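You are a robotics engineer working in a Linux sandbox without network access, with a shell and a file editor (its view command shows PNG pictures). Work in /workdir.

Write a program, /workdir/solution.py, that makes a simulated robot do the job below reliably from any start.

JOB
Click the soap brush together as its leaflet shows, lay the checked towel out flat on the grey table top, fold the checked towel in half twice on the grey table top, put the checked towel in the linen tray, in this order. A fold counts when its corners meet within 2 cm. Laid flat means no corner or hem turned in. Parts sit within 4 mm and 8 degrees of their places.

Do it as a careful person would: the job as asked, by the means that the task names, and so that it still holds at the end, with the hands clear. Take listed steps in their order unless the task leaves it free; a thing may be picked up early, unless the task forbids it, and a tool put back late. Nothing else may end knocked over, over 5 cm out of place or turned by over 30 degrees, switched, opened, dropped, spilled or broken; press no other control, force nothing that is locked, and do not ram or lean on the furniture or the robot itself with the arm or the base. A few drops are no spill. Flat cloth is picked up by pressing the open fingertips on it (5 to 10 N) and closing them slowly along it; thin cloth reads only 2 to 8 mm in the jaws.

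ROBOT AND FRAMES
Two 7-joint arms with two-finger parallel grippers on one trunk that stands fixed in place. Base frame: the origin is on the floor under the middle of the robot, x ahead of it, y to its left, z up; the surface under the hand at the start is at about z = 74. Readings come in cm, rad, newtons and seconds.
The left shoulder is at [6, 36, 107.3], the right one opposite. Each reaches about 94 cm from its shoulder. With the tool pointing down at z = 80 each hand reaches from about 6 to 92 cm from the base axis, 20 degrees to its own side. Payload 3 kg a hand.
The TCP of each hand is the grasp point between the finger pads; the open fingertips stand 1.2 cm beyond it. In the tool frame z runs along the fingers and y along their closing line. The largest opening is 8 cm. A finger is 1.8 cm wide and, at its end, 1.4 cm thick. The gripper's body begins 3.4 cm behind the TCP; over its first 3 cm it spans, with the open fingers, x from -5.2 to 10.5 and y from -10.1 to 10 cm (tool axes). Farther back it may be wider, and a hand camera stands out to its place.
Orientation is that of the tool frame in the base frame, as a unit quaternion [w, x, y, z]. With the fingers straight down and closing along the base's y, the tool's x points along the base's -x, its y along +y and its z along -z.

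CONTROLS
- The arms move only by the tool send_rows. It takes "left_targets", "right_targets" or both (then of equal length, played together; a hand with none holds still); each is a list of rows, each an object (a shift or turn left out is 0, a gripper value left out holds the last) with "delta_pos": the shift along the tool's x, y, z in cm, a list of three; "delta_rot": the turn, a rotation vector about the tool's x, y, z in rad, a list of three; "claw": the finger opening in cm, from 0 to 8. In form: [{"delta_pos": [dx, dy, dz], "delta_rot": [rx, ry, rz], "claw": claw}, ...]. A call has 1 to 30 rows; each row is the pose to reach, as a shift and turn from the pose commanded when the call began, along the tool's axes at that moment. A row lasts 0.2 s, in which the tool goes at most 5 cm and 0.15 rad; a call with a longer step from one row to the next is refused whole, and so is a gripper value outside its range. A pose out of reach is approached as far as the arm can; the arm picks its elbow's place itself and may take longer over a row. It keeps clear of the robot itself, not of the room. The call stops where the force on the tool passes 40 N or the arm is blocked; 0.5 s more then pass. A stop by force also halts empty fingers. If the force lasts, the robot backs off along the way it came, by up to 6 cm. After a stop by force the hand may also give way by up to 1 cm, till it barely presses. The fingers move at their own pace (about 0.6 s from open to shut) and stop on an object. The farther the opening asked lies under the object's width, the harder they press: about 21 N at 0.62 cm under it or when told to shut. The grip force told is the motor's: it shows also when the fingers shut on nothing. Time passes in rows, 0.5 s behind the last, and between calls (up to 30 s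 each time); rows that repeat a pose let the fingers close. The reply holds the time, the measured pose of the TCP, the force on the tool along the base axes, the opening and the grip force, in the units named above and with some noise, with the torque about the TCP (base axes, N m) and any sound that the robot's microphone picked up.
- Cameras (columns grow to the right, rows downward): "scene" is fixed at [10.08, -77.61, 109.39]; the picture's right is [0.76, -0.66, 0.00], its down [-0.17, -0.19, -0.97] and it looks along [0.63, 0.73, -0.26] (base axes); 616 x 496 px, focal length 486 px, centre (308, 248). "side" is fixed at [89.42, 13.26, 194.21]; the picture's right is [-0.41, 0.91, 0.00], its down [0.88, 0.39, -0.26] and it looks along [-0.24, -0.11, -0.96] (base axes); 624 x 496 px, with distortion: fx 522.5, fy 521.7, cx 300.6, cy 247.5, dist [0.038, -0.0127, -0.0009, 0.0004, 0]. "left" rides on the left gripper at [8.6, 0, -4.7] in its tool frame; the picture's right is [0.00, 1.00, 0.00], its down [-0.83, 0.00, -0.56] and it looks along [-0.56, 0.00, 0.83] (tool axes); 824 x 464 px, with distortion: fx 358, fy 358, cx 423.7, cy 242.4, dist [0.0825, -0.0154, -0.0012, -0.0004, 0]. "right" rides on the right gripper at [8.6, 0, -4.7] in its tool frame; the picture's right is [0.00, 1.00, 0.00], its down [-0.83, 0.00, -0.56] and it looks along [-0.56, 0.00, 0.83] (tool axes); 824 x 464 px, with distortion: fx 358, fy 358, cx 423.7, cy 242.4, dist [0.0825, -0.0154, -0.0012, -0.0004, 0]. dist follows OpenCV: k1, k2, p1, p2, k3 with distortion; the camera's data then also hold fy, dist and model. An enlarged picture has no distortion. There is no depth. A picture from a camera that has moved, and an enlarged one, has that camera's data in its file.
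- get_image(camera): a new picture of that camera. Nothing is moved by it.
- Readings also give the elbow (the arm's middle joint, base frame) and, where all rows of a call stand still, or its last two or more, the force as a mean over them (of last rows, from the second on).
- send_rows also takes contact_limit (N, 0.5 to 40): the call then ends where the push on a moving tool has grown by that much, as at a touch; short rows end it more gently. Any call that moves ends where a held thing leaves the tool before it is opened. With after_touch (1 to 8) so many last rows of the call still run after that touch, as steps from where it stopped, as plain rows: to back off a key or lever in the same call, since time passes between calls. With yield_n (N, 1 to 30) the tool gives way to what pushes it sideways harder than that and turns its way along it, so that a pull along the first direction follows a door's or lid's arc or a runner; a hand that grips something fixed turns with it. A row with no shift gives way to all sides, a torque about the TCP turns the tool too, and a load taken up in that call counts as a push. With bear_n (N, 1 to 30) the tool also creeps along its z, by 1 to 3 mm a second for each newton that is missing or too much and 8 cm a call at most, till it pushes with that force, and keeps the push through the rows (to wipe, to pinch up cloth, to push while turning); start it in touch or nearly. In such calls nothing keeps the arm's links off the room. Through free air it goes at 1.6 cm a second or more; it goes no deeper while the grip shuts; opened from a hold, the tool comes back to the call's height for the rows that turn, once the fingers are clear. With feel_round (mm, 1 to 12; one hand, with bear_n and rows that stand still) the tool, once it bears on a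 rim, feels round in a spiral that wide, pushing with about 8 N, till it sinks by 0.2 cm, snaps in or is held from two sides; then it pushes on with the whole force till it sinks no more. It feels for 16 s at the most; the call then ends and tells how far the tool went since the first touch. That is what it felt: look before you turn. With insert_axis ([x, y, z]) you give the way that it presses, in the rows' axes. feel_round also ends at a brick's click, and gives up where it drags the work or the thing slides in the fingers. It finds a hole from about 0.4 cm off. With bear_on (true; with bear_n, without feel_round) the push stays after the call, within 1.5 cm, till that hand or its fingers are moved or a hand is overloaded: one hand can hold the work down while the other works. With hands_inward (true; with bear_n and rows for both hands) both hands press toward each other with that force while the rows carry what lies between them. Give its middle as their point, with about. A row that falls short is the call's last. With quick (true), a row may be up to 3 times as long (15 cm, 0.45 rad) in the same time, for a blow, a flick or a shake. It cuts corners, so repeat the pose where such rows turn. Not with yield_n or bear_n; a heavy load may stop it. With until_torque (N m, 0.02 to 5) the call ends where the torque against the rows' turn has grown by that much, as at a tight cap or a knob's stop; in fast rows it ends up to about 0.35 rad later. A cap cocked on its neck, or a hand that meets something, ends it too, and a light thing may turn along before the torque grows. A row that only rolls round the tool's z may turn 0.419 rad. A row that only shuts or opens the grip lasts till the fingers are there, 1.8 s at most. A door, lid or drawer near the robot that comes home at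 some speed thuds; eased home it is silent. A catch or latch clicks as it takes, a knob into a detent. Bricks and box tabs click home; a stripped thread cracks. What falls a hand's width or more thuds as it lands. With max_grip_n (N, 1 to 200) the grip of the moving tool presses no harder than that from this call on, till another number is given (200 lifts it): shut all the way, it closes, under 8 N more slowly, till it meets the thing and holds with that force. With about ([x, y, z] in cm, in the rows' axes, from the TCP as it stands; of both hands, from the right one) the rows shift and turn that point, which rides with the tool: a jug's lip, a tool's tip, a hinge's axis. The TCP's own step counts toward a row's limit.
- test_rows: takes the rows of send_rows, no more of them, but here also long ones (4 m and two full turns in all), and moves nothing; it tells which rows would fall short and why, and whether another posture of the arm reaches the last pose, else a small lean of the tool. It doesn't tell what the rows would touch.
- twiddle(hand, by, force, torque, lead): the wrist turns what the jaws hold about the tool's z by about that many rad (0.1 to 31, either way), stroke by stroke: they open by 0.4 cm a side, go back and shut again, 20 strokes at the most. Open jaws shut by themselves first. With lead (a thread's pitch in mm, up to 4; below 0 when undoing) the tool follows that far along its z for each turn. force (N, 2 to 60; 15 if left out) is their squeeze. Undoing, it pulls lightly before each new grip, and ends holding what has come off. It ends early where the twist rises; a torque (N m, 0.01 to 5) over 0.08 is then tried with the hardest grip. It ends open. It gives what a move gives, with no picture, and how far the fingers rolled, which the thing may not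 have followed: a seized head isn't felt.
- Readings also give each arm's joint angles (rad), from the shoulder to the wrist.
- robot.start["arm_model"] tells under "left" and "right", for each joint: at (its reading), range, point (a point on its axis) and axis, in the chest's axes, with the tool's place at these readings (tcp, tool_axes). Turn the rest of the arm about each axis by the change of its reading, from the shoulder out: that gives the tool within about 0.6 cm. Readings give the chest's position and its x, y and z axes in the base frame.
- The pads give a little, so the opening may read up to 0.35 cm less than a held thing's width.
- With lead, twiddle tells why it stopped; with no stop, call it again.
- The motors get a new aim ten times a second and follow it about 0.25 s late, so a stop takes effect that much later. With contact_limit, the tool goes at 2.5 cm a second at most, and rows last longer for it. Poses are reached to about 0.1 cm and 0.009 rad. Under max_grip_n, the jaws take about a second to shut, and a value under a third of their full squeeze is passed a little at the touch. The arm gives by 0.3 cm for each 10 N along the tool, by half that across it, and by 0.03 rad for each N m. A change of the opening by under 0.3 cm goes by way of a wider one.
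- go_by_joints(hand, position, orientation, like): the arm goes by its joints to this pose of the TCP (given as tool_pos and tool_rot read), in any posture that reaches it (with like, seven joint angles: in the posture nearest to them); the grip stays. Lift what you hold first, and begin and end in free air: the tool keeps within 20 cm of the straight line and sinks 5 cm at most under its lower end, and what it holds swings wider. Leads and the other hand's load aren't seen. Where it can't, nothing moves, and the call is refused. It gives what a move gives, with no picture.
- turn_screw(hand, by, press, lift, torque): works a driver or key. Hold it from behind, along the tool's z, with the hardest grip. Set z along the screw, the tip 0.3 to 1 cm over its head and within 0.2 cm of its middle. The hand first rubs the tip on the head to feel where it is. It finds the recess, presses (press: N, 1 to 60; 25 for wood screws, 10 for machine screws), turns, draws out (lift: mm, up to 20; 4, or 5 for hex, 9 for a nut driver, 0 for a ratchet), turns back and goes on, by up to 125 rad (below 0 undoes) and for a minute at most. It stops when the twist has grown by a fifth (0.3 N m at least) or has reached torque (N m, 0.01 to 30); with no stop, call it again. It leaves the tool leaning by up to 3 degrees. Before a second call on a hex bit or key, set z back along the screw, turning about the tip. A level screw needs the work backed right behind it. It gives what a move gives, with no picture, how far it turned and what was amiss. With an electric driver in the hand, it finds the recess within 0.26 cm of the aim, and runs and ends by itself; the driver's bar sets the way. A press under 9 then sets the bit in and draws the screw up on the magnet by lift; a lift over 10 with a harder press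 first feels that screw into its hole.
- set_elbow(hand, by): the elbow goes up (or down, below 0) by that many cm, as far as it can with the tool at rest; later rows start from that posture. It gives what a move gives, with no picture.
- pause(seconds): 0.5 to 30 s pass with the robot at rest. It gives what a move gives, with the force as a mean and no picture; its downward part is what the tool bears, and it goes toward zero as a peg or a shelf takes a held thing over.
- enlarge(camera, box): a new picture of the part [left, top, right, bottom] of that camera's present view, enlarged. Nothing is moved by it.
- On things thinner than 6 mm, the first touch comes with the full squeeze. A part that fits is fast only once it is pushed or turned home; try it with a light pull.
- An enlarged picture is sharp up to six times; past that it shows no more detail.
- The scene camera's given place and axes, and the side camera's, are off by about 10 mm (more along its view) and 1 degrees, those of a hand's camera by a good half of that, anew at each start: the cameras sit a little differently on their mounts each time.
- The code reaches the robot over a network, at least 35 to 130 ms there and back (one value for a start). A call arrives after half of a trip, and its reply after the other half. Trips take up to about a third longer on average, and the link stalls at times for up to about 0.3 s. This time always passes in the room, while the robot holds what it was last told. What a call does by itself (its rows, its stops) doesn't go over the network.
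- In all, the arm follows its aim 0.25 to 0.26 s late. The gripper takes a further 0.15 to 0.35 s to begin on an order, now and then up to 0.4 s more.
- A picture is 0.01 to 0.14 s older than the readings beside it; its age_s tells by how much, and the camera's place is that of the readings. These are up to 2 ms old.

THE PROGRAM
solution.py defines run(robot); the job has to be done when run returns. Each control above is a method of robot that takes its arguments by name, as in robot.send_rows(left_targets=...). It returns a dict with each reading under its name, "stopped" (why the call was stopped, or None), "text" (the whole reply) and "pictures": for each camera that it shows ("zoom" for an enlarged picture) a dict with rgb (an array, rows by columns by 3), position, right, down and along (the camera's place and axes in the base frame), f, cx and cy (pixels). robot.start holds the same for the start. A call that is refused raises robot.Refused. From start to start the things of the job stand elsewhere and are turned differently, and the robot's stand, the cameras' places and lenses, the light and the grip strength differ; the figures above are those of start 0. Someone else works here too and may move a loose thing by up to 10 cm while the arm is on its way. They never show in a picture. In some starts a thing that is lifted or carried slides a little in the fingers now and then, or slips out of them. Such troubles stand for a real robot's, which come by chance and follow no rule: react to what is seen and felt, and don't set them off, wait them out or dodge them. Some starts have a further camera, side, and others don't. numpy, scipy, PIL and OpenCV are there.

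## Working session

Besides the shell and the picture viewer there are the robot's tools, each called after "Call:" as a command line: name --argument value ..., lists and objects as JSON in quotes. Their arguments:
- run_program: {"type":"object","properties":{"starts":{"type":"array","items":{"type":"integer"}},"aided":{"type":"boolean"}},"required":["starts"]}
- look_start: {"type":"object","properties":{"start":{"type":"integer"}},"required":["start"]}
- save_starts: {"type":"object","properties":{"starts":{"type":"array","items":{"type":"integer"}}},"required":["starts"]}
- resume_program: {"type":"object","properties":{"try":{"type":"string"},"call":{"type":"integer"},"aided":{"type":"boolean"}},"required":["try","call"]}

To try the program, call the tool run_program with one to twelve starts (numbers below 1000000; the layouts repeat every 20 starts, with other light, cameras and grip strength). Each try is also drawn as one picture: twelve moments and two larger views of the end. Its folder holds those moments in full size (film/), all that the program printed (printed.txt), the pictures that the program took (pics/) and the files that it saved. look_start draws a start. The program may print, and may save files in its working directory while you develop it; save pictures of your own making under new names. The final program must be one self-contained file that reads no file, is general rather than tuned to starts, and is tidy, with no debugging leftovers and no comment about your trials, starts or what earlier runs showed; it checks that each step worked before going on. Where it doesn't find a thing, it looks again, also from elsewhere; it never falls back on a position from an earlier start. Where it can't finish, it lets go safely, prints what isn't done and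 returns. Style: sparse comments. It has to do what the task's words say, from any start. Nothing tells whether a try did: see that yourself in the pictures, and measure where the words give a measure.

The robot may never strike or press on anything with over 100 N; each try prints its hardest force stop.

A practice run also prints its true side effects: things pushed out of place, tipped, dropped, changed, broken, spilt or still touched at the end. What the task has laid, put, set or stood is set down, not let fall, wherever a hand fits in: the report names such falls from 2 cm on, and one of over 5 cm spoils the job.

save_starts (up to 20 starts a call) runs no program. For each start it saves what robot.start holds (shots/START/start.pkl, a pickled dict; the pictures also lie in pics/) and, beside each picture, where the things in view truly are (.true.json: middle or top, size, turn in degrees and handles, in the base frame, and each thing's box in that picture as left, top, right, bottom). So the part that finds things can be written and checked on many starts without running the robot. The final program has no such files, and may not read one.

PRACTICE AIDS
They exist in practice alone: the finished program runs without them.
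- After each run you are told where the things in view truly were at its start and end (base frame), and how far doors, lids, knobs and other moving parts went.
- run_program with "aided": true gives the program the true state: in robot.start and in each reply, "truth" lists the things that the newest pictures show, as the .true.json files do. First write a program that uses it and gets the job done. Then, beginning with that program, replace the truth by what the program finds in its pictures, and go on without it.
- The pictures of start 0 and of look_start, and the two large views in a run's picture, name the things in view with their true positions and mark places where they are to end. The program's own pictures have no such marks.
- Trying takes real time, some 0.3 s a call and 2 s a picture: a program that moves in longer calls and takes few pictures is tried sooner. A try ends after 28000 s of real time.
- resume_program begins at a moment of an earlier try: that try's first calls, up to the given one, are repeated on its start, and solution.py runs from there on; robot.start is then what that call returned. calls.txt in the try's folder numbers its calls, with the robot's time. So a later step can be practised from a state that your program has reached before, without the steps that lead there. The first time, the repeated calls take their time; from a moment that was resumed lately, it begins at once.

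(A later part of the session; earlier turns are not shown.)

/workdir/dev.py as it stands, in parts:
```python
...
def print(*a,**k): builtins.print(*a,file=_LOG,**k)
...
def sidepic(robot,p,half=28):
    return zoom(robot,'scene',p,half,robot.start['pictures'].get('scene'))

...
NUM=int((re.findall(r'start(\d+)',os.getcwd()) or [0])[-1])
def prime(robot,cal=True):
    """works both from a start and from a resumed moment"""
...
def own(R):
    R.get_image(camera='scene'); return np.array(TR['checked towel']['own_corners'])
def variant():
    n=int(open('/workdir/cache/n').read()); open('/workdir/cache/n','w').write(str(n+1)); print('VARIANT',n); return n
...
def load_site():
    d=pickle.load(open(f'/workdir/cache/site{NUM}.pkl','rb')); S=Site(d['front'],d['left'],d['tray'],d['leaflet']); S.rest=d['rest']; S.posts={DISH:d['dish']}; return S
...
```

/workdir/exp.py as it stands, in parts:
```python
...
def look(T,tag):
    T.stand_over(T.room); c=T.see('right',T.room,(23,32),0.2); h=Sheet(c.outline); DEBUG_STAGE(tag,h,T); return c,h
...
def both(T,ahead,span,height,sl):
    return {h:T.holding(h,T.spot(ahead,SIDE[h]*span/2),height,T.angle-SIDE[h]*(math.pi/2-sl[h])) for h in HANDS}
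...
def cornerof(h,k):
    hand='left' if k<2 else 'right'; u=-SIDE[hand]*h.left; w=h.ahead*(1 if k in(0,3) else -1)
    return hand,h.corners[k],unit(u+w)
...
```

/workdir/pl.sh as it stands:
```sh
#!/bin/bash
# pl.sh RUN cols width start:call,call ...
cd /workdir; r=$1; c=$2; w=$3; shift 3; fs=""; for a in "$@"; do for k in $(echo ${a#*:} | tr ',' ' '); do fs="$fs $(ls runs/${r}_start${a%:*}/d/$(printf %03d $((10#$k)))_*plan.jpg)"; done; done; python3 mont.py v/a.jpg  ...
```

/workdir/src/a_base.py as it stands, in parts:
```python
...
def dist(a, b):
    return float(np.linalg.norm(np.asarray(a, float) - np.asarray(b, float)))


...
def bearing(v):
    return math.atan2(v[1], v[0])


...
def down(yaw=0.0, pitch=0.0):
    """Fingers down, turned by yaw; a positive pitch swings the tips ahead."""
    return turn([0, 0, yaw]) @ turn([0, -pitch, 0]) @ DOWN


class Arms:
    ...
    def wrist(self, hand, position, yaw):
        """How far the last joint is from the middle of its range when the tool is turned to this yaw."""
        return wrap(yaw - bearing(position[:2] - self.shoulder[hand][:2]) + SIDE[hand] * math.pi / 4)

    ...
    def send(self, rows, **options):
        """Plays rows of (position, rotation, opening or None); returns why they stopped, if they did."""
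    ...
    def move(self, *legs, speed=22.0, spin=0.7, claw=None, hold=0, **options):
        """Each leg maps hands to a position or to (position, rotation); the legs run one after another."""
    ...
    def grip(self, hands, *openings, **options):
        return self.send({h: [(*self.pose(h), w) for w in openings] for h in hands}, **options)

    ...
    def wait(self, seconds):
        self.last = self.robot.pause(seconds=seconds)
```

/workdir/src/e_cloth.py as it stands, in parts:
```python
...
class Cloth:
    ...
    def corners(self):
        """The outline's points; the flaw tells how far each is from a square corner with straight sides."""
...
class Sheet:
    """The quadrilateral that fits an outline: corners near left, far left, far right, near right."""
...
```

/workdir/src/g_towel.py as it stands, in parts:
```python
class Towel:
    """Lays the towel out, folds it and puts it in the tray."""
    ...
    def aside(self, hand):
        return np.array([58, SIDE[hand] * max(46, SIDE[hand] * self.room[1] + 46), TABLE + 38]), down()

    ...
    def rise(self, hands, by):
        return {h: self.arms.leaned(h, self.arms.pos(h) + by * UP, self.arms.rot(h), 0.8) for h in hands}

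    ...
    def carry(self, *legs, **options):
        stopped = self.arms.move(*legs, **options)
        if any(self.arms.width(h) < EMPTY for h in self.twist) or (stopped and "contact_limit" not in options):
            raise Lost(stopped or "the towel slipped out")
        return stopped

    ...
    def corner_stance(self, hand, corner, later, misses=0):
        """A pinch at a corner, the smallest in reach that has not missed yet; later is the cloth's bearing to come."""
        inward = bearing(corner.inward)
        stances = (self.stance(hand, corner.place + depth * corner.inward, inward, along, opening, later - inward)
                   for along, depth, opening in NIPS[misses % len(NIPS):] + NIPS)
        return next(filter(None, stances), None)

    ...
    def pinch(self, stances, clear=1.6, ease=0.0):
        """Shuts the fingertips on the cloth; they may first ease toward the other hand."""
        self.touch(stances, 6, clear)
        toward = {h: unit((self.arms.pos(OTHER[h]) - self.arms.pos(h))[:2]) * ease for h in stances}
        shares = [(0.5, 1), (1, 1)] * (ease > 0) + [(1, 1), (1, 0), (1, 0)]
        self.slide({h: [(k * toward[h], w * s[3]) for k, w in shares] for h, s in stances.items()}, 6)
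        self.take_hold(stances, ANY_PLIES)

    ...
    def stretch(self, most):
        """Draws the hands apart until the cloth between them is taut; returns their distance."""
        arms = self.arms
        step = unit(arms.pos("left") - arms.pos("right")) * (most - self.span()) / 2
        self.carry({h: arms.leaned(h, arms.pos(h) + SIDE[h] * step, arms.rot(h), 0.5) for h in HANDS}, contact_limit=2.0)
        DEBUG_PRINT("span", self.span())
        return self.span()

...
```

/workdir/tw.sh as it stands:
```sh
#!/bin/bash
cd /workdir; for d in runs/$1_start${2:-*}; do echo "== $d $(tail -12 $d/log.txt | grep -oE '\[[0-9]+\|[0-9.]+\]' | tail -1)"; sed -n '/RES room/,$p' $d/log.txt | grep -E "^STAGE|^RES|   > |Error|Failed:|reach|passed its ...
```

```bash
cd /workdir && cat exp.py; cat solution.py; cat runs/065_start51/log.txt | cut -c1-250; ./tw.sh 063
```

```text
def tsheet():
    C=np.array(TR['checked towel']['own_corners'])[:,:2]; m=C.mean(0)
    return np.array([C[np.argmax((C-m)@s)] for s in ((-1,1),(1,1),(1,-1),(-1,-1))])
def look(T,tag):
    T.stand_over(T.room); c=T.see('right',T.room,(23,32),0.2); h=Sheet(c.outline); DEBUG_STAGE(tag,h,T); return c,h
def stance(T,hand,way,v):
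    a,b,c,d=tsheet(); left=unit(a+b-c-d); ahead=-left_of(left)
    p={('left',1):b,('right',1):c,('left',-1):a,('right',-1):d}[hand,way]
    u,w=-SIDE[hand]*left,-way*ahead
    if v[0]=='across': return T.stance(hand,p+v[1]*unit(u+w),bearing(u+w),False,v[2])
    if v[0]=='along': return T.stance(hand,p+v[1]*unit(u+w),bearing(u+w),True,v[2])
    if v[0]=='par': return T.stance(hand,p+v[1]*w+v[3]*u,bearing(u),False,v[2])
def both(T,ahead,span,height,sl):
    return {h:T.holding(h,T.spot(ahead,SIDE[h]*span/2),height,T.angle-SIDE[h]*(math.pi/2-sl[h])) for h in HANDS}
def cycle(R,T,way,vs,rel,pic=False):
    A=T.arms; vs=dict(zip(HANDS,vs)); print('CYCLE',way,vs,rel)
    try:
        T.pinch({h:stance(T,h,way,vs[h]) for h in HANDS},ease=1.6,press=6)
    except Lost as e:
        print('LOST',e); T.release(HANDS,5); return look(T,'x')
    sl={h:-way*math.pi/4*(vs[h][0]!='par') for h in HANDS}; span=T.span()-3
    T.carry(T.rise(HANDS,8),both(T,-way*4,span,40,sl),both(T,-way*13,span,40,sl))
    span=T.stretch(48)-0.8
    if pic: sidepic(R,at(T.spot(-way*13,0),96),30)
    T.carry(*(both(T,way*a,span,z,sl) for a,z in [(-19,34),(-16,29),(-10,25),(0,15),(10,6),(14.5,rel[0])]),speed=16)
    if pic: [R.get_image(camera=h) for h in HANDS]
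    if rel[1]: A.grip(HANDS,0,0,0,rel[2],bear_n=rel[1]); T.twist.clear()
    else: T.release(HANDS,rel[2])
    return look(T,'c')
def tq(A,h): return (A.rot(h).T@np.array(A.last[h+'_wrist_torque']))[0]
def trypinch(R,T,ways,v,press,mode):
    A=T.arms; R.get_image(camera='scene')
    S={h:stance(T,h,ways[h],v) for h in ways}
    A.move({h:(s[0]+3*UP,s[1]) for h,s in S.items()},{h:(s[0]+0.6*UP,s[1]) for h,s in S.items()},claw=dict.fromkeys(S,v[2]),max_grip_n=200,speed=12)
    A.grip(S,None,None,None,bear_n=press)
    pre={h:f"z{A.pos(h)[2]:.2f} tilt{A.rot(h)[2,1]*1000:.0f} tq{tq(A,h):.2f}" for h in S}; t=A.last['time']
    if mode[0]=='m': st=A.grip(S,0,bear_n=press,max_grip_n=mode[1])
    else: st=A.grip(S,*np.arange(v[2]-mode[1],0.2,-mode[1]),0,bear_n=press)
    t=A.last['time']-t; w={h:A.width(h) for h in S}
    A.move(T.rise(S,1.5),claw=dict.fromkeys(S,0),hold=1)
    print('PINCH',v,press,mode,f'{t:.1f}s',*(f"| {pre[h][:6]} {pre[h].split()[-1]} w{w[h]}>{A.width(h)}/{A.last[h+'_grip_force']:.0f} {'ok' if A.width(h)>0.08 else 'MISS'}" for h in S),'STOP' if st else '')
    A.move({h:(s[0]+0.4*UP,s[1]) for h,s in S.items()})
    A.grip(S,0,0,v[2]+0.5,bear_n=3,max_grip_n=200); A.move(T.rise(S,3))
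def layers(axis):
    C=np.array(TR['checked towel']['own_corners']); m=C[:,:2].mean(0)
    print('   > along',((C[:,:2]-m)@axis).round(1),'across',((C[:,:2]-m)@left_of(axis)).round(1),'z',C[:,2]-74,'max',round(max(dist(a,b) for a in C for b in C),1))
def tray(R,T,pack,along,depth,opening,rel):
    A=T.arms; hand,inward='right',bearing(pack.left); layers(pack.left)
    place=pack.corners[2:].mean(0)+depth*pack.left; middle,angle=T.site.tray
    T.pinch({hand:T.stance(hand,place,inward,along,opening,angle-inward+0.6)},clear=3,press=10)
    lift=[(place+4*pack.left,6,inward),(place+14*pack.left,18,inward),(place+12*pack.left,26,inward),(middle+12*heading(angle),26,angle)]
    T.carry(*({hand:T.holding(hand,*s)} for s in lift),speed=15,hold=3)
    sidepic(R,A.pos(hand)-10*UP,17)
    n=23.8-depth-along*opening/2
    path=[(12,n+3),(9,n-0.5),(15-n,6.5),(11-n,2.6 if rel=='air' else 1.8)]
    T.carry(*({hand:T.holding(hand,middle+a*heading(angle),z,angle,('tray',))} for a,z in path),speed=12)
    if rel=='air': T.release([hand],7)
    else:
        A.grip([hand],0,0,0,opening,bear_n=3); T.twist.clear()
        if along: A.go(hand,A.pos(hand)-at(heading(angle),0)*opening/2,speed=6,bear_n=3)
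    c=T.find(middle); DEBUG_STAGE('t',Sheet(c.outline),T); layers(heading(angle))
def closeup(T,hand,p,d=24,yaw=0,pitch=-0.2):
    A=T.arms; A.move(T.rise([hand],8),{hand:T.eyes.pose_for(hand,at(p,74),d,yaw,pitch)},claw={hand:8}); T.eyes.look(hand,at(p,74)+lattice((-7,7),(-7,7),(0,)))
def smooth(R,T,h,v):
    A=T.arms; a,b,c,d=h.corners; way=1 if h.lengths[1]<h.lengths[0] else -1
    S={};goal={}
    for hand,p in zip(HANDS,(b,c) if way>0 else (a,d)):
        u,w=-SIDE[hand]*h.left,-way*h.ahead
        if v==0: S[hand]=T.stance(hand,p+3*u+6.5*w,bearing(u),False,0.5); goal[hand]=(-2.2*u-0.5*w,0.5)
        if v==1: S[hand]=T.stance(hand,p+4.2*(u+w),bearing(u+w),False,3.5); goal[hand]=(-1.8*u-1.0*w,5.0)
        if v==2: S[hand]=T.stance(hand,p+3*u+9.5*w,bearing(u),False,8); goal[hand]=(-2.2*u-0.5*w,8)
        if v==3: S[hand]=T.stance(hand,p+3*u+3*w,bearing(u),False,0.5); goal[hand]=(-2.2*u-1.2*w,0.5)
    A.move({h:A.leaned(h,s[0]+12*UP,s[1],0.8) for h,s in S.items()},{h:(s[0]+1.6*UP,s[1]) for h,s in S.items()},claw={h:s[3] for h,s in S.items()},max_grip_n=200)
    A.move({h:(s[0]+0.3*UP,s[1]) for h,s in S.items()},contact_limit=3)
    A.send({h:[(A.pos(h)+k*at(goal[h][0],0),A.rot(h),goal[h][1] if k>0 else None) for k in (0,0,0,0.2,0.4,0.6,0.8,1,1)] for h in S},bear_n=4)
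    A.move(T.rise(HANDS,6))
def blunt(c,h):
    k=int(np.argmax([np.linalg.norm(c.outline-p,axis=1).min() for p in h.corners])); p=h.corners[k]
    hand='left' if k<2 else 'right'; u=-SIDE[hand]*h.left; w=h.ahead*(1 if k in(0,3) else -1)
    return hand,p,unit(u+w)
def rub(R,T,c,h,depth,run):
    A=T.arms; hand,p,n=blunt(c,h); A.go(OTHER[hand],T.aside(OTHER[hand]))
    s=T.stance(hand,p+depth*n,bearing(n),False,6)
    A.move({hand:A.leaned(hand,s[0]+12*UP,s[1],0.8)},{hand:(s[0]+1.6*UP,s[1])},claw={hand:6},max_grip_n=200)
    A.move({hand:(s[0]+0.3*UP,s[1])},contact_limit=3); p0=A.pos(hand)
    A.send({hand:[(p0+k*at(n,0),A.rot(hand),None) for k in (0,0,*np.arange(0,run+.1,1.0))]},bear_n=4); sidepic(R,at(p+5*n,74),12)
    A.send({hand:[(p0+k*at(n,0),A.rot(hand),None) for k in np.arange(run,-.1,-1.0)]},bear_n=4)
    A.move(T.rise([hand],6))
def relay(R,T,c,hem,way,path):
    A=T.arms; h=Sheet(c.outline); a,b,cc,d=h.corners
    K={hand:min(c.corners(),key=lambda k:dist(k.place,p)) for hand,p in zip(HANDS,(b,cc) if hem>0 else (a,d))}
    T.pinch({hand:T.corner_stance(hand,k,bearing(k.inward),0) for hand,k in K.items()},ease=1.6)
    slant,span=-way*math.pi/4,np.clip(T.span()-2,26,39)
    T.carry(T.rise(HANDS,8),T.both(-way*4,span,40,slant),T.both(-way*13,span,40,slant))
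    span=T.stretch(48)-0.8; sidepic(R,at(T.spot(-way*13,0),94),27)
    T.carry(*(T.both(way*x,span,z,slant) for x,z in path),speed=16); T.release(HANDS,5)
EDGE=[(-23,38),(-23,22),(-10,12),(4,5),(11,3.5),(14.5,1.5)]
def rub(R,T,c,h,depth,run,back,op=6,press=4,where=None):
    A=T.arms; hand,p,n=where or blunt(c,h); A.go(OTHER[hand],T.aside(OTHER[hand]))
    s=T.stance(hand,p+depth*n,bearing(n),False,op)
    A.move({hand:A.leaned(hand,s[0]+12*UP,s[1],0.8)},{hand:(s[0]+1.6*UP,s[1])},claw={hand:op},max_grip_n=200)
    A.move({hand:(s[0]+0.3*UP,s[1])},contact_limit=3); p0=A.pos(hand)
    A.send({hand:[(p0+k*at(n,0),A.rot(hand),None) for k in (0,0,*np.arange(0,run+.1,1.0),*np.arange(run,run-back-.1,-1.0))]},bear_n=press)
    A.move(T.rise([hand],6))
def fold2(R,T,strip,op,bias):
    hand,inward="right",T.angle+math.pi/2
    T.pinch({hand:T.stance(hand,strip.middle+bias*strip.left-0.5*strip.ahead,bearing(strip.left),True,op)},layers=2,clear=2.2)
    path=[(2,24),(14,24),(12,21),(5,18),(-8,6),(-12,2)]
    T.carry(T.rise([hand],18),*({hand:T.holding(hand,T.spot(-3,l),z+(8-op)/2*(z>10),inward)} for l,z in path[:2]),speed=15)
    sidepic(R,T.arms.pos(hand)-10*UP,15)
    T.carry(*({hand:T.holding(hand,T.spot(-3,l),z+(8-op)/2*(z>10),inward)} for l,z in path[2:]),speed=15)
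    T.release([hand],5.0)
def scoop(R,T,pack,edge,op,share,way,path,press=8):
    A=T.arms; hand,inward="right",bearing(pack.left); layers(pack.left)
    place=pack.corners[2:].mean(0)+(edge+op/2)*pack.left; middle,angle=T.site.tray
    later=angle+math.pi*(way>0); s=T.stance(hand,place,inward,True,op,later-inward+0.4); T.touch({hand:s},press,3); p0,r0=A.pose(hand)
    ws=[*np.arange(op-0.45,1.5,-0.45)]
    rows=[(p0+at(pack.left,0)*share*(op-w0)/2,r0,w) for w0,w in zip([op]+ws,ws+[ws[-1]])]
    st=A.send({hand:rows+[(rows[-1][0],r0,0)]*2},bear_n=press,max_grip_n=15); w=A.width(hand)
    A.move(T.rise([hand],0.8),claw={hand:0},hold=2,max_grip_n=16); print('   > shut',w,A.width(hand),st); T.twist[hand]=s[2]
    lift=[(place+5*pack.left,6,inward),(place+14*pack.left,18,inward),(place+12*pack.left,26,inward),(middle+way*path[0][0]*heading(angle),26,later)]
    T.carry(*({hand:T.holding(hand,*s)} for s in lift),speed=15,hold=3)
    sidepic(R,A.pos(hand)-12*UP,16); print('   > z',np.array(TR['checked towel']['own_corners'])[:,2]-A.pos(hand)[2]+1.2,A.width(hand))
    n=23.6-edge-op
    T.carry(*({hand:T.holding(hand,middle+way*a*heading(angle),z,later,('tray',))} for a,z in path),speed=12)
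    T.release([hand],5)
    c=T.find(middle); DEBUG_STAGE('t',Sheet(c.outline),T); layers(heading(angle))
def cornerof(h,k):
    hand='left' if k<2 else 'right'; u=-SIDE[hand]*h.left; w=h.ahead*(1 if k in(0,3) else -1)
    return hand,h.corners[k],unit(u+w)
def dig(R,T,h,k,depth,path):
    A=T.arms; hand,p,n=cornerof(h,k); o=OTHER[hand]
    A.go(o,A.leaned(o,at(p+[-4,-SIDE[hand]*30],74+10),down(SIDE[hand]*1.45,0.7)),claw=8)
    s=T.stance(hand,p+depth*n,bearing(n),False,5); T.pinch({hand:s}); r0=A.rot(hand); tip=A.pos(hand)+TIP*r0[:,2]
    for run,z,pitch,pic in path:
        r=turn(at(left_of(n),0)*pitch)@r0; A.go(hand,(at(tip[:2]+run*n,74+z)-TIP*r[:,2],r),speed=10)
        if pic: T.eyes.look(o,at(tip[:2]+(run-4)*n,76)+lattice((-7,7),(-3,3),(-3,5))); print('   >',TR['checked towel']['own_corners'][1])
    T.release([hand],5)
def iron(R,T,h,k,z):
    A=T.arms; hand,p,n=cornerof(h,k); o=OTHER[hand]
    q=h.middle+12*n; so=T.stance(o,q,bearing(-n),False,3); s=T.stance(hand,p+8*n,bearing(n),False,0.5)
    T.touch({hand:s,o:so},4); p0=A.pos(hand)
    A.go(hand,p0+z*UP,p0+z*UP-7.5*at(n,0),speed=6); A.grip([hand],None,None,None,bear_n=5); A.move(T.rise(HANDS,6))
exec(open('/workdir/dev.py').read()); exec(open('/workdir/exp.py').read())
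@guarded
def run(robot):
    v=variant(); R,A,E=prime(robot); T=Towel(A,E,load_site())
    c,h=look(T,'a'); print('CYCLE',v)
    if NUM==48: dig(R,T,h,1,8,[(-3,4,0.6,1),(-1,1.2,0.6,1),(4,1.0,0,1),(0,0.8,0,0)])
    if NUM==51: iron(R,T,h,0,0.2); c,h=look(T,'b'); dig(R,T,h,2,8,[(-3,5,0.0,1),(0,2.5,0.0,1),(4,1.0,0,1),(0,0.8,0,0)])
    c,h=look(T,'b')
VARIANT 1
1 [909|559.5] prime l:[58.1,60.5,111.9] w5.0 g0 F[0,1,0] r:[55.5,14.1,112.8] w8.0 g0 F[0,-1,0] stops so far: 1, the hardest at 40 N
     truth ([[82.7,39.0,74.1],[51.4,37.6,75.7],[48.5,-8.1,74.7],[77.2,-4.9,74.1]],0.98)
4 [913|560.8] stand_over l:[58.0,60.3,112.0] w5.0 g0 F[-1,0,0] r:[55.3,14.2,113.0] w8.0 g0 F[-1,-1,1] stops so far: 1, the hardest at 40 N
5 [913|561.6] stand_over r:[55.3,14.2,113.0] w8.0 g0 F[0,0,0] stops so far: 1, the hardest at 40 N
     sheet mid [65.78 15.46] L[46.9  47.04] W[33.45 32.69] rag 1.7 blunt 2.4 area 1563
STAGE a @006 mid[-0.  1.] L[46.9 47. ] W[33.4 32.7] r1.7 b2.4 a1.003 open 0.98
CYCLE 1
Traceback (most recent call last):
  File "<string>", line 125, in run
  File "solution.py", line 7, in run
    if NUM==51: iron(R,T,h,0,0.2); c,h=look(T,'b'); dig(R,T,h,2,8,[(-3,5,0.0,1),(0,2.5,0.0,1),(4,1.0,0,1),(0,0.8,0,0)])
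                ~~~~^^^^^^^^^^^^^
  File "<string>", line 142, in iron
  File "/workdir/src/g_towel.py", line 116, in touch
    raise Lost("no room for the hand")
<run_path>.Lost: no room for the hand

== runs/063_start41 [919|546.8]
RES room [65 -4];
 S -1 @111 open 0.22;hems [];r 0.24;hang r 50.8;c[-3 16] 0.3;l 0.37;hang l 47.95;c[-12 -12] 0.52;r 0.44;hang r 50.95;c[-6 15] 0.19;l 0.25;span 53.14;weave 30;c[ 5 -12] 0.15;r 0.29;span 42.43;
 S -1 @170 mid[ 2 -0] L[46.9 45.4] W[32.5 32.2] r2.1 b0.6 a0.953 open 0.95;smooth;
 S -1 @177 mid[ 2 -1] L[46.8 47.3] W[31.9 32.9] r2.6 b0.8 a0.956 open 0.97;smooth;
 S -1 @184 mid[ 2 -1] L[46.9 46.8] W[32.5 32.5] r2.2 b0.9 a0.968 open 0.97;hems [((0.6), -1)];l 0.25 r 0.22;span 41.47;
 S -1 @196 mid[ 0 -1] L[44.5 47.2] W[31.7 32.2] r1.0 b0.4 a0.952 open 0.93;smooth;
 S 0 @203 mid[-0 -1] L[47.4 47.1] W[33.1 33.5] r0.8 b0.2 a1.019 open 0.99;l 0.25 r 0.27;
 S 1 @213 mid[-2 -0] L[47.6 47.7] W[16.9 16.8] r0.9 b0.8 a0.519 open 0.5 PAIRS [ 0.7 -0.6] [ 0.3 -0.6];shut 0.78;r 0.73;
 S -1 @224 mid[-3 -3] L[25.7 23.3] W[17 15.8] r2.4 b3.3 a0.248 open 0.25 SPREAD 5.1 [ 0.3 -0.2 1.9 -2 ];hems [];r 1.12;hang r 38.65;c[-11 11] 0.66;l 0.25;hang l 51.4;c[ 6 -12] 0.35;r 0.26;span 56.59;weave 35;c[ 9 -8] 0.17;r 0.26;span 41.81;
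 S -1 @271 mid[1 0] L[46.5 44.7] W[32.8 31.9] r1.5 b1.4 a0.958 open 0.94;smooth;
 S -1 @278 mid[ 2 -0] L[46.5 47.3] W[32.1 32.4] r1.6 b1.0 a0.964 open 0.97;smooth;<run_path>.Failed: the towel does not come to lie as it should;
== runs/063_start42 [752|477.4]
RES room [66 -1];
 S -1 @110 open 0.24;hems [];r 0.38;hang r 48.25;c[-1 13] 0.55;l 0.27;hang l 51.7;c[ -1 -12] 0.19;r 0.25;span 55.58;weave 49;c[-15 -27] 0.96;149 slide<pinch 40N;r 0.27;c[ 7 11] 0.96;l 0.23;span 40.52;
 S -1 @166 mid[1 1] L[46.5 43.8] W[33.3 32.5] r3.3 b3.8 a0.910 open 0.89;hems [((0.4), -1)];l 0.26 r 0.22;span 41.8;
 S -1 @178 mid[ 1 -0] L[45.2 47.1] W[32.2 33 ] r1.2 b1.6 a0.977 open 0.96;smooth;
 S -1 @185 mid[ 0 -0] L[47.2 47.2] W[33.6 33.4] r2.3 b1.4 a1.024 open 1.0;smooth;
 S -1 @192 mid[-0 -0] L[47.3 47.2] W[33.7 33.2] r2.3 b1.4 a1.028 open 1.0;hems [((0.4), -1)];l 0.36 r 0.2;span 39.39;
 S -1 @204 open 0.89;hems [((0.5), -1)];l 0.24 r 0.27;span 41.75;
 S -1 @216 mid[0 0] L[44.3 46.3] W[32.5 32.4] r1.9 b0.8 a0.947 open 0.93;smooth;
 S 0 @223 mid[0 0] L[46.5 46.7] W[32.6 33.5] r0.8 b0.6 a1.002 open 0.97;l 0.25 r 0.25;
 S 1 @233 mid[-1 0] L[47.5 47.5] W[16.6 17.2] r0.8 b0.7 a0.521 open 0.49 PAIRS [-0.8 -1.3] [-0.7 -0.3];shut 1.27;shut 0.37;r 0.35;LOST the pinch did not take the cloth as it should;
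 S -1 @244 mid[-1 1] L[41.9 41.8] W[16.9 17.2] r0.7 b0.8 a0.463 open 0.43 PAIRS [-0.8 -1.3] [-0.9 -0.2];hems [((1.9), 1)];r 0.0;LOST the pinch did not take the cloth as it should;<run_path>.Failed: the towel does not come to lie as it should;
== runs/063_start44 [1059|649.6]
RES room [66 2];
 S -1 @110 open 0.25;hems [];r 0.25;hang r 58.0;c[4 9] 0.18;l 0.22;span 56.47;weave 25;c[ 8 -9] 0.15;r 0.27;span 42.12;
 S -1 @145 mid[-1 1] L[46.8 44.4] W[32.7 32 ] r2.4 b0.5 a0.962 open 0.94;smooth;
 S 0 @152 mid[0 1] L[46.6 47 ] W[33.1 33.1] r0.7 b0.6 a0.999 open 0.97;l 0.25 r 0.22;
 S 1 @162 mid[-1 -0] L[47.5 47.7] W[17 17] r0.7 b0.4 a0.521 open 0.5 PAIRS [ 1.7 -0.3] [ 0.7 -0.3];shut 1.26;shut 0.34;shut 0.33;shut 0.34;shut 0.34;r 0.33;LOST the pinch did not take the cloth as it should;
 S -1 @176 mid[-1 1] L[42.9 42.5] W[16.9 17.2] r1.3 b0.6 a0.468 open 0.45 PAIRS [1.7 0.4] [ 0.7 -0.4];hems [((1.8), 1)];r 0.02;LOST the pinch did not take the cloth as it should;
 S -1 @187 mid[-1 -0] L[44.7 43.6] W[17 16.7] r1.6 b1.2 a0.481 open 0.47 PAIRS [1.7 0.4] [ 0.3 -0.1];hems [((2.1), 1), ((1.6), -1)];r 0.3;hang r 46.45;c[-5 10] 0.34;l 1.11;LOST stopped in row 7 (left hand): the held thing left the tool; the commanded pose is now the measured one;
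 S -1 @211 open 0.28;hems [];r 1.0;hang r 55.9;c[-2 12] 0.42;l 1.01;span 56.01;weave 40;c[ 8 -8] 0.33;r 0.21;span 41.53;
 S -1 @250 open 0.43;hems [];r 0.29;hang r 51.55;c[4 9] 0.32;l 0.36;hang l 51.25;c[ 10 -12] 0.53;r 0.26;span 55.67;weave 47;c[-12 -27] 0.42;r 0.35;c[7 8] 0.6;l 0.23;span 38.48;
 S -1 @305 open 0.89;hems [((0.3), -1)];l 0.27 r 0.26;span 41.82;
 S -1 @317 mid[ 0 -1] L[45 45.8] W[32.7 32.5] r2.9 b2.9 a0.921 open 0.89;hems [((1.8), 1), ((1.3), -1)];l 0.32 r 0.27;span 39.3;<run_path>.Failed: the towel does not come to lie as it should;
== runs/063_start46 [1145|722.3]
RES room [71 6];
 S -1 @152 mid[-1 -8] L[22.5 21.9] W[18.2 17.5] r2.9 b3.8 a0.238 open 0.23;hems [];r 0.18;hang r 60.85;c[-6 7] 0.41;l 0.32;span 49.35;weave 31;c[ 9 -7] 0.11;r 0.28;span 38.92;
 S -1 @187 open 0.7;hems [];r 0.18;hang r 58.45;c[-7 9] 0.8;l 0.29;span 50.52;weave 33;c[10 -6] 0.17;r 0.25;span 41.04;
 S -1 @222 open 0.78;hems [((1.9), 1), ((1.7), -1)];l 0.34 r 0.22;span 37.47;
 S -1 @234 mid[ 0 -0] L[41.6 43.2] W[31.6 33.3] r1.1 b1.1 a0.888 open 0.87;hems [((1.8), 1)];238 slide<pinch out of reach;l 2.87 r 2.87;LOST the pinch did not take the cloth as it should;
 S -1 @244 mid[ 0 -0] L[42 42.3] W[31.8 33.4] r1.6 b1.6 a0.887 open 0.87;hems [];r 0.25;hang r 52.15;c[ 3 12] 0.65;l 0.0;c[ 3 12] 0.6;l 0.26;span 51.0;weave 33;c[10 -7] 0.4;r 0.33;span 38.88;
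 S -1 @287 mid[-0 2] L[46.9 44.8] W[31.9 32.2] r1.9 b2.7 a0.962 open 0.94;hems [((0.5), -1)];l 0.3 r 0.19;span 41.58;
 S -1 @299 mid[ 0 -1] L[45.6 45 ] W[31.9 33 ] r2.2 b3.1 a0.957 open 0.92;hems [((0.8), -1)];l 0.26 r 0.27;span 40.26;
 S -1 @311 open 0.78;hems [((3.2), 1)];r 0.25;hang r 53.05;c[-1 16] 0.4;l 0.33;span 56.8;weave 30;c[ 7 -10] 0.16;r 0.0;c[ 7 -8] 0.34;r 0.23;span 42.52;
 S -1 @354 mid[ 0 -2] L[46.4 45.5] W[31.6 33.5] r1.2 b1.7 a0.971 open 0.95;smooth;
 S -1 @361 mid[ 1 -2] L[46.2 46.5] W[32.2 33.3] r1.2 b1.8 a0.986 open 0.96;smooth;<run_path>.Failed: the towel does not come to lie as it should;
== runs/063_start47 [680|444.0]
RES room [61 8];
 S -1 @111 mid[ 7 -10] L[23.6 22.3] W[15.3 16.5] r2.8 b2.3 a0.226 open 0.21;hems [];r 0.33;hang r 48.7;c[-10 13] 0.15;l 0.23;hang l 56.35;c[ -2 -12] 0.26;r 0.24;span 56.95;weave 29;c[ 8 -8] 0.21;r 0.3;span 42.16;
 S -1 @158 mid[-0 -1] L[43.6 42.3] W[32.5 32 ] r2.1 b0.5 a0.903 open 0.88;smooth;
 S -1 @165 mid[ 0 -1] L[43.6 44.5] W[32.4 33 ] r1.7 b0.3 a0.935 open 0.92;smooth;
 S -1 @172 mid[ 0 -1] L[44.3 44.2] W[32.3 33 ] r2.3 b0.4 a0.942 open 0.91;hems [((1.2), 1), ((0.9), -1)];l 0.24 r 0.25;span 38.67;
 S -1 @184 mid[0 0] L[43.6 45.5] W[31.9 32.9] r1.4 b0.9 a0.926 open 0.91;smooth;
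 S -1 @191 mid[0 0] L[44.7 44.7] W[32.7 33.3] r1.8 b0.5 a0.951 open 0.92;smooth;
 S -1 @198 mid[-0 0] L[44.5 45.3] W[32.3 33.5] r1.5 b0.7 a0.948 open 0.92;hems [((0.6), 1), ((1.0), -1)];l 0.22 r 0.24;span 41.94;
 S -1 @210 mid[-0 -1] L[43.9 42.6] W[32.5 32.3] r2.0 b0.4 a0.912 open 0.89;smooth;
 S -1 @217 mid[ 0 -2] L[43.7 44.5] W[32.4 33.2] r2.3 b0.5 a0.942 open 0.92;smooth;
 S -1 @224 mid[ 0 -1] L[44.4 44.1] W[32.5 33.1] r2.2 b0.3 a0.939 open 0.92;hems [((1.1), 1), ((1.0), -1)];l 0.39 r 0.3;span 38.8;<run_path>.Failed: the towel does not come to lie as it should;
== runs/063_start48 [733|462.6]
RES room [61 3];
 S -1 @110 open 0.24;hems [];r 0.44;hang r 49.9;c[-4 13] 0.48;l 0.0;c[-4 14] 0.42;l 0.27;hang l 52.6;c[ -1 -17] 0.31;r 0.19;span 54.01;weave 31;c[10 -6] 0.11;r 0.25;span 40.27;
 S -1 @165 mid[1 2] L[46.9 46 ] W[32.8 33.3] r1.9 b2.5 a0.993 open 0.98;smooth;
 S -1 @172 mid[1 2] L[46.6 47 ] W[32.5 33.2] r1.9 b2.7 a1.001 open 0.98;hems [((0.4), -1)];l 0.33 r 0.26;span 41.68;
 S -1 @184 mid[-0 -1] L[45.2 45.6] W[32 32.7] r1.8 b1.9 a0.950 open 0.93;smooth;
 S -1 @191 mid[-0 -0] L[47.4 46 ] W[33.8 33.1] r2.3 b2.3 a1.008 open 0.99;smooth;
 S -1 @198 mid[-0 -0] L[47 46.4] W[33.5 33.3] r1.9 b2.0 a1.010 open 0.99;hems [((1.8), 1), ((0.2), -1)];l 0.35 r 0.26;span 40.25;
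 S -1 @210 mid[1 0] L[47 44.8] W[28.6 29.9] r1.7 b1.1 a0.871 open 0.85;hems [((1.6), 1), ((-0.1), -1)];l 0.0 r 0.3;LOST the pinch did not take the cloth as it should;
 S -1 @220 mid[1 1] L[44.4 46.3] W[28.5 28.8] r1.3 b1.1 a0.867 open 0.85;hems [((0.6), 1), ((1.5), -1)];l 0.28 r 0.25;span 40.38;
 S -1 @232 mid[2 1] L[46.9 45.6] W[29.6 29.9] r1.4 b1.5 a0.891 open 0.88;smooth;
 S -1 @239 mid[4 1] L[46.9 46.5] W[28.2 30 ] r0.7 b0.5 a0.888 open 0.88;hems [((0.1), -1)];l 0.24 r 0.29;span 42.21;<run_path>.Failed: the towel does not come to lie as it should;
== runs/063_start50 [933|569.4]
RES room [51 -4];
 S -1 @110 open 0.21;hems [];r 0.3;hang r 49.3;c[ 2 13] 0.56;l 0.48;hang l 46.0;c[ 5 -14] 0.28;r 0.28;hang r 53.8;c[-6 16] 0.86;151 slide<pinch 40N;l 0.29;span 56.77;weave 50;c[-11 -25] 0.62;r 0.33;c[4 7] 0.33;l 0.31;span 34.76;179 unwind;
 S -1 @181 open 0.77;hems [((1.0), -1)];l 0.28 r 0.26;span 41.35;
 S -1 @193 open 0.86;hems [((1.7), -1)];197 slide<pinch 40N;l 0.27 r 0.23;span 39.73;205 unwind;
 S -1 @207 mid[ 2 -1] L[43.8 40.2] W[28.3 27.1] r2.1 b1.1 a0.769 open 0.75;hems [((2.8), 1), ((1.4), -1)];l 0.27 r 0.38;span 39.12;
 S -1 @219 mid[-1 -1] L[44.2 45.1] W[30.8 31.7] r2.3 b1.9 a0.909 open 0.86;smooth;
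 S -1 @226 mid[-2 -1] L[45.2 46.2] W[31.2 33 ] r2.1 b1.9 a0.950 open 0.9;smooth;
 S -1 @233 mid[-2 -1] L[45.4 45.9] W[31.3 32.9] r2.2 b1.9 a0.950 open 0.9;hems [((1.3), 1), ((0.8), -1)];l 0.2 r 0.32;span 40.57;244 unwind;
 S -1 @246 open 0.92;hems [((0.7), -1)];l 0.27 r 0.28;span 41.19;
 S -1 @258 mid[-0 -0] L[43.8 43.6] W[31.7 31.6] r1.5 b1.8 a0.907 open 0.88;smooth;
 S -1 @265 mid[-0 -0] L[45 44.8] W[32.4 31 ] r2.1 b0.8 a0.942 open 0.91;smooth;<run_path>.Failed: the towel does not come to lie as it should;
== runs/063_start51 [1019|616.2]
RES room [66 14];
 S -1 @131 mid[ -0 -12] L[24.4 22.6] W[17.5 16.9] r3.2 b4.4 a0.227 open 0.22;hems [];r 0.34;hang r 47.35;c[-3 12] 0.2;l 0.25;hang l 56.5;c[ 3 -15] 0.82;r 0.31;span 57.09;weave 49;c[-16 -27] 1.24;170 slide<pinch 40N;r 0.33;c[ 8 10] 0.17;l 0.27;span 42.17;
 S -1 @187 mid[-0 1] L[46.7 43.7] W[33.3 31.2] r2.4 b0.6 a0.952 open 0.93;smooth;
 S 0 @194 mid[1 1] L[46.4 45.9] W[33.1 32.1] r0.8 b0.4 a0.980 open 0.95;l 0.27 r 0.26;
 S -1 @204 mid[-1 0] L[47.5 46.7] W[17.3 17.8] r1.5 b0.5 a0.521 open 0.51 PAIRS [0.7 0.7] [-2.8 0.6];hems [((0.6), 1), ((0.5), -1)];r 0.31;hang r 47.65;c[ 2 11] 0.17;l 0.23;hang l 48.25;c[ -5 -13] 0.31;r 0.3;hang r 45.25;c[ 5 18] 0.82;l 0.39;hang l 48.7;c[ 5 -17] 0.33;r 0.32;span 55.68;weave 33;c[ 6 -7] 0.16;r 0.19;span 39.84;
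 S -1 @275 mid[ 1 -1] L[45.4 42.5] W[31.4 35 ] r2.9 b3.7 a0.885 open 0.86;hems [((2.7), 1), ((1.5), -1)];l 0.19 r 0.27;span 40.25;
 S -1 @287 mid[0 1] L[44.9 46.1] W[32.9 31.7] r1.6 b2.3 a0.957 open 0.93;smooth;
 S -1 @294 mid[-0 1] L[47.4 46.2] W[33.3 32.3] r1.3 b1.8 a1.001 open 0.98;smooth;
 S -1 @301 mid[-0 1] L[46.9 47.1] W[33.4 32.7] r1.7 b2.4 a1.003 open 0.98;hems [((0.7), 1), ((1.2), -1)];l 0.32 r 0.24;span 42.37;
 S -1 @313 mid[ 1 -2] L[46.8 45 ] W[30.9 31.3] r1.8 b1.5 a0.922 open 0.89;smooth;
 S -1 @320 mid[ 2 -1] L[46.8 47.3] W[33.1 32 ] r1.4 b2.0 a0.991 open 0.97;smooth;<run_path>.Failed: the towel does not come to lie as it should;
```

```bash
cd /workdir && ./pl.sh 063 4 480 41:111,184 42:110,192 47:111,172 48:110,198 46:152,361 51:131,301; cat mont.py
```

```text
import sys,cv2,numpy as np
def mont(ims,cols,w=None,labels=None):
    ims=[cv2.imread(i) if isinstance(i,str) else i for i in ims]
    if w:
        h=w*np.median([i.shape[0]/i.shape[1] for i in ims])
        ks=[min(w/i.shape[1],h/i.shape[0]) for i in ims]
        ims=[cv2.resize(i,None,fx=k,fy=k,interpolation=cv2.INTER_AREA if k<1 else cv2.INTER_CUBIC) for i,k in zip(ims,ks)]
    H=max(i.shape[0] for i in ims);W=max(i.shape[1] for i in ims)
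    rows=(len(ims)+cols-1)//cols
    o=np.zeros((rows*H,cols*W,3),np.uint8)
    for k,i in enumerate(ims):
        y,x=k//cols*H,k%cols*W
        o[y:y+i.shape[0],x:x+i.shape[1]]=i
        if labels: cv2.putText(o,str(labels[k]),(x+4,y+16),0,0.5,(0,0,255),2)
    return o
if __name__=='__main__':
    import os
    fs=[f for f in sys.argv[4:] if os.path.exists(f)]
    if os.path.exists(sys.argv[1]): os.remove(sys.argv[1])
    cv2.imwrite(sys.argv[1],mont(fs,int(sys.argv[2]),int(sys.argv[3]),[f.split('/')[1].split('start')[-1]+':'+f.split('/')[-1][:-4] for f in fs]))
```

View /workdir/v/a.jpg

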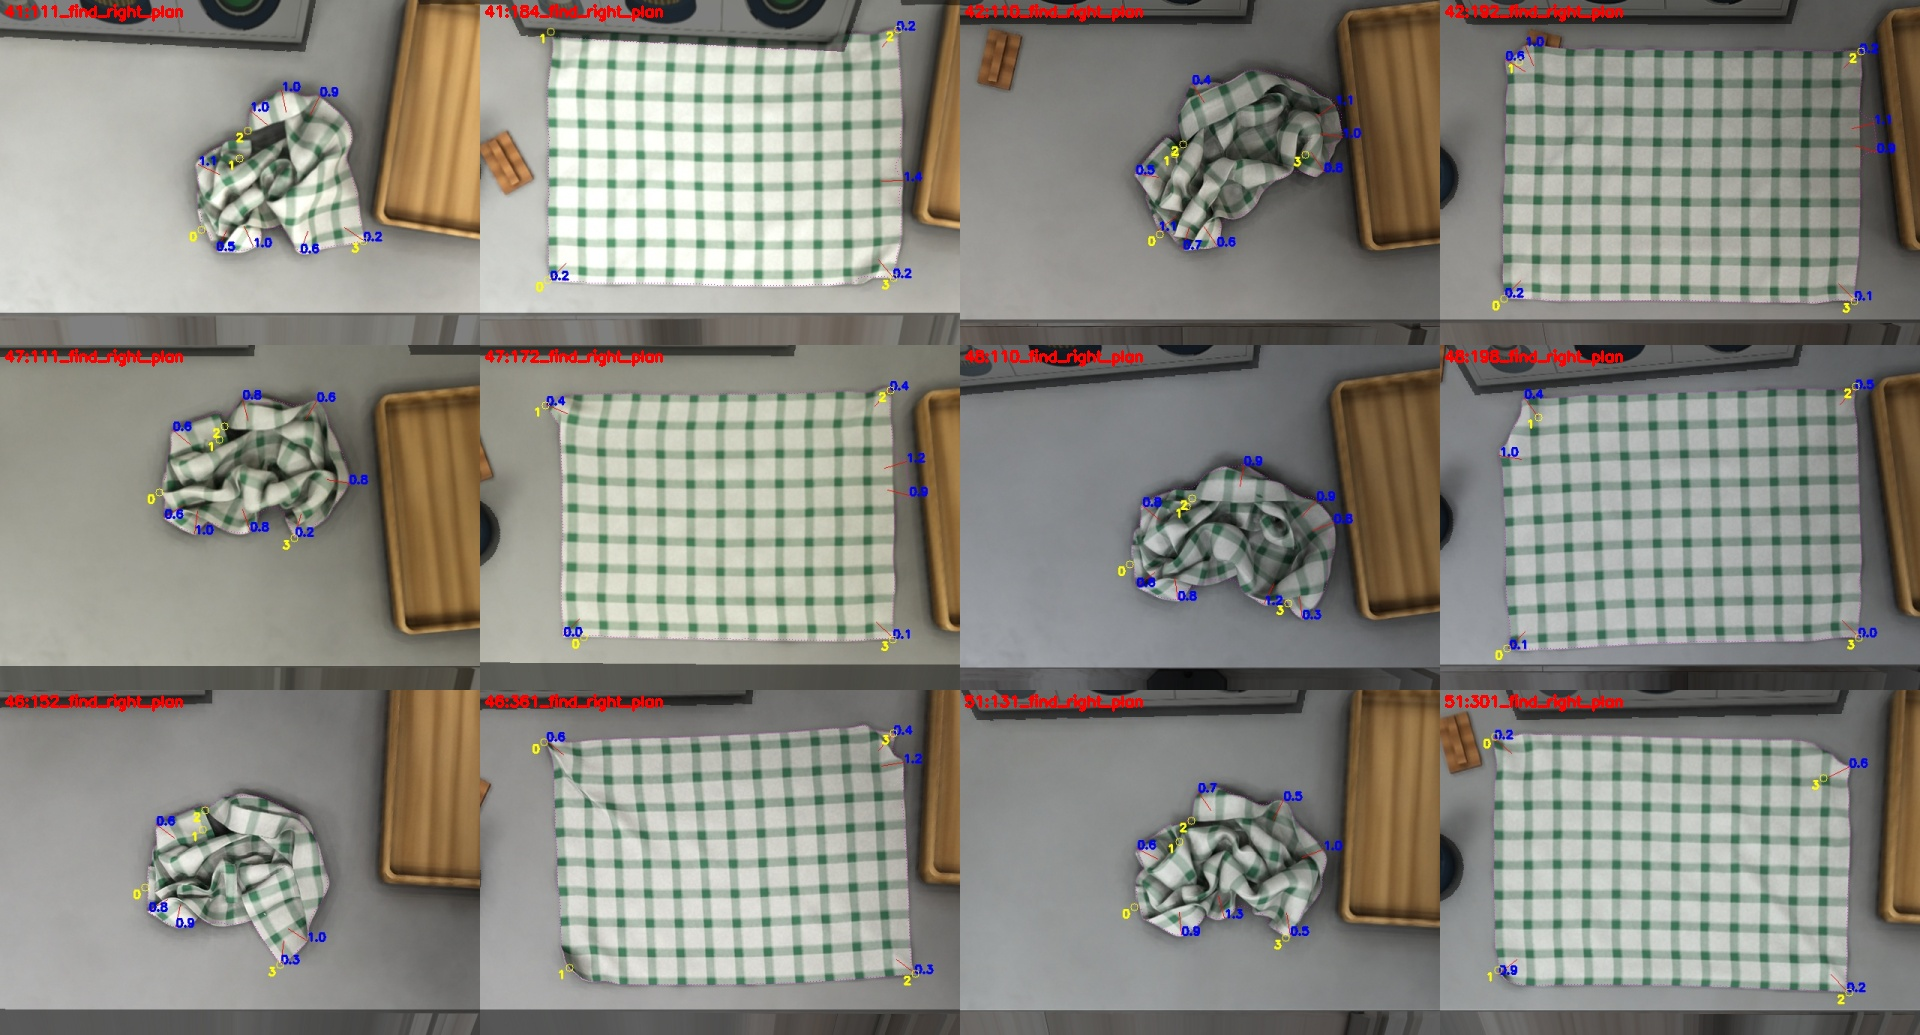

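```bash
cd /workdir && cat >> exp.py <<'EOF'
def rep(R,tag):
    C=own(R); print('   >',tag,'z',(C[:,2]-74).round(1),'hems',np.array([dist(C[i],C[(i+1)%4]) for i in range(4)]).round(1),'diag',round(dist(C[0],C[2]),1),round(dist(C[1],C[3]),1)); return C
def iron1(R,T,h,k,z):
    A=T.arms; hand,p,n=cornerof(h,k); o=OTHER[hand]; A.go(o,T.aside(o)); rep(R,'before')
    r=down(bearing(n)+math.pi/2*(1 if abs(A.wrist(hand,at(p,0),bearing(n)+math.pi/2))<1.6 else -1))
    A.go(hand,(at(p+8*n,86),r),at(p+8*n,75.2+z),claw=0.5); A.go(hand,at(p+1*n,75.2+z),speed=6); rep(R,'slid')
    A.grip([hand],*[None]*10,bear_n=6); rep(R,'pressed'); A.move(T.rise([hand],8)); rep(R,'up')
    A.wait(10); rep(R,'10s')
def hang(R,T,c,hem,ahead=0):
    A=T.arms; h=Sheet(c.outline); a,b,cc,d=h.corners
    K={hand:min(c.corners(),key=lambda k:dist(k.place,p)) for hand,p in zip(HANDS,(b,cc) if hem>0 else (a,d))}
    T.pinch({hand:T.corner_stance(hand,k,bearing(k.inward),0) for hand,k in K.items()},ease=1.6)
    slant,span=-hem*math.pi/4,np.clip(T.span()-2,26,39)
    T.carry(T.rise(HANDS,8),T.both(0,span,42,slant),T.both(ahead,span,42,slant))
    return T.stretch(48)-0.8,slant
def shake(T,offs):
    A=T.arms
    return A.send({h:[(A.pos(h)+np.array(o,float),A.rot(h),None) for o in offs] for h in HANDS},quick=True)
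EOF
cat > solution.py <<'EOF'
exec(open('/workdir/dev.py').read()); exec(open('/workdir/exp.py').read())
@guarded
def run(robot):
    v=variant(); R,A,E=prime(robot); T=Towel(A,E,load_site())
    c,h=look(T,'a'); print('CYCLE',v)
    if NUM==51: iron1(R,T,h,0,0.45); c,h=look(T,'b')
    if NUM==48:
        span,slant=hang(R,T,c,-1,-6)
        def pic(tag): C=rep(R,tag); sidepic(R,C[1]+[0,-8,8],16)
        pic('hang'); A.wait(30); pic('30s')
        for k in range(2):
            shake(T,[(0,0,14),(0,0,0),(0,0,14),(0,0,0),(0,0,14),(0,0,0),(0,0,0)]); A.wait(2); pic('vshake')
        shake(T,[(-10,0,0),(0,0,0),(-10,0,0),(0,0,0),(-10,0,0),(0,0,0),(0,0,0)]); A.wait(3); pic('hshake')
EOF
echo 0 > cache/n
```

```text
(no output)
```

Call:
resume_program --try "063_start51" --call 301 --aided true

```text
start 51: the program ran to its end; ended at 590 s after 20 calls; force stops 0; side effects: none; picture: runs/066_start51/film.png
truly, at the start (base frame, cm): brush dish middle [62.4, 49.7, 75.0], turned 35.0 degrees; bristle head middle [50.2, 36.5, 76.1], turned -31.0 degrees; brush seal middle [81.9, 43.9, 74.9], turned -75.0 degrees; soap chamber middle [62.7, 24.0, 76.2], turned -55.0 degrees; push top middle [58.0, 32.4, 74.9], turned 65.0 degrees; checked towel middle [64.7, 3.2, 75.9], its own corners [[60.0, 15.0, 74.1], [68.7, 9.0, 74.1], [71.5, 7.4, 74.1], [55.9, -5.2, 74.1]], 22% lying open; grey table top top [77.7, 5.2, 74.0], turned -90.0 degrees; linen tray top [72.5, -24.0, 74.6], turned -93.0 degrees; linen tray middle [72.5, -24.0, 75.4], turned -93.0 degrees; ring rest middle [81.9, 43.9, 74.3], turned -75.0 degrees
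truly, at the end (base frame, cm): brush dish middle [65.3, 48.5, 75.0], turned 35.0 degrees; bristle head middle [65.4, 48.3, 76.9], turned -29.0 degrees; brush seal middle [65.4, 48.3, 77.9], turned -83.0 degrees; soap chamber middle [65.4, 48.3, 80.4], turned -55.0 degrees; push top middle [65.4, 48.3, 82.9], turned 65.0 degrees; checked towel middle [65.9, 15.4, 74.2], its own corners [[82.7, 39.0, 74.1], [50.2, 38.3, 75.6], [48.5, -8.1, 74.7], [77.2, -4.9, 74.1]], 98% lying open; grey table top top [77.7, 5.2, 74.0], turned -90.0 degrees; linen tray top [72.5, -24.0, 74.6], turned -93.0 degrees
```

Call:
resume_program --try "063_start48" --call 198 --aided true

```text
start 48: the program ran to its end; ended at 411 s after 35 calls; force stops 0; side effects: check towel is still touched; picture: runs/067_start48/film.png
truly, at the start (base frame, cm): brush dish middle [65.0, 16.3, 75.0], turned -173.0 degrees; bristle head middle [55.5, 31.2, 76.1], turned 173.0 degrees; brush seal middle [83.1, 37.0, 74.9], turned -96.0 degrees; soap chamber middle [71.4, 28.0, 76.2], turned -146.0 degrees; push top middle [53.7, 21.5, 74.9], turned -106.0 degrees; checked towel middle [58.3, -7.6, 75.9], its own corners [[54.9, 4.6, 74.1], [62.6, -3.0, 74.1], [63.2, -3.8, 76.8], [49.7, -16.5, 74.1]], 24% lying open; grey table top top [72.8, -4.8, 74.0], turned -90.0 degrees; linen tray top [64.3, -34.9, 74.6], turned -82.0 degrees; linen tray middle [64.3, -34.9, 75.4], turned -82.0 degrees; soap brush leaflet middle [89.8, 10.1, 87.3], turned -85.0 degrees
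truly, at the end (base frame, cm): brush dish middle [60.5, 38.3, 75.0], turned -171.0 degrees; bristle head middle [60.4, 38.5, 76.9], turned 174.0 degrees; brush seal middle [60.4, 38.5, 77.9], turned -12.0 degrees; soap chamber middle [60.4, 38.5, 80.4], turned -168.0 degrees; push top middle [60.4, 38.5, 82.9], turned -106.0 degrees; checked towel middle [55.6, 3.9, 101.3], its own corners [[53.4, 24.7, 118.1], [52.1, 24.4, 87.9], [55.1, -19.0, 83.9], [54.0, -19.7, 116.7]], 11% lying open; grey table top top [72.8, -4.8, 74.0], turned -90.0 degrees; linen tray top [64.3, -34.9, 74.6], turned -82.0 degrees
```

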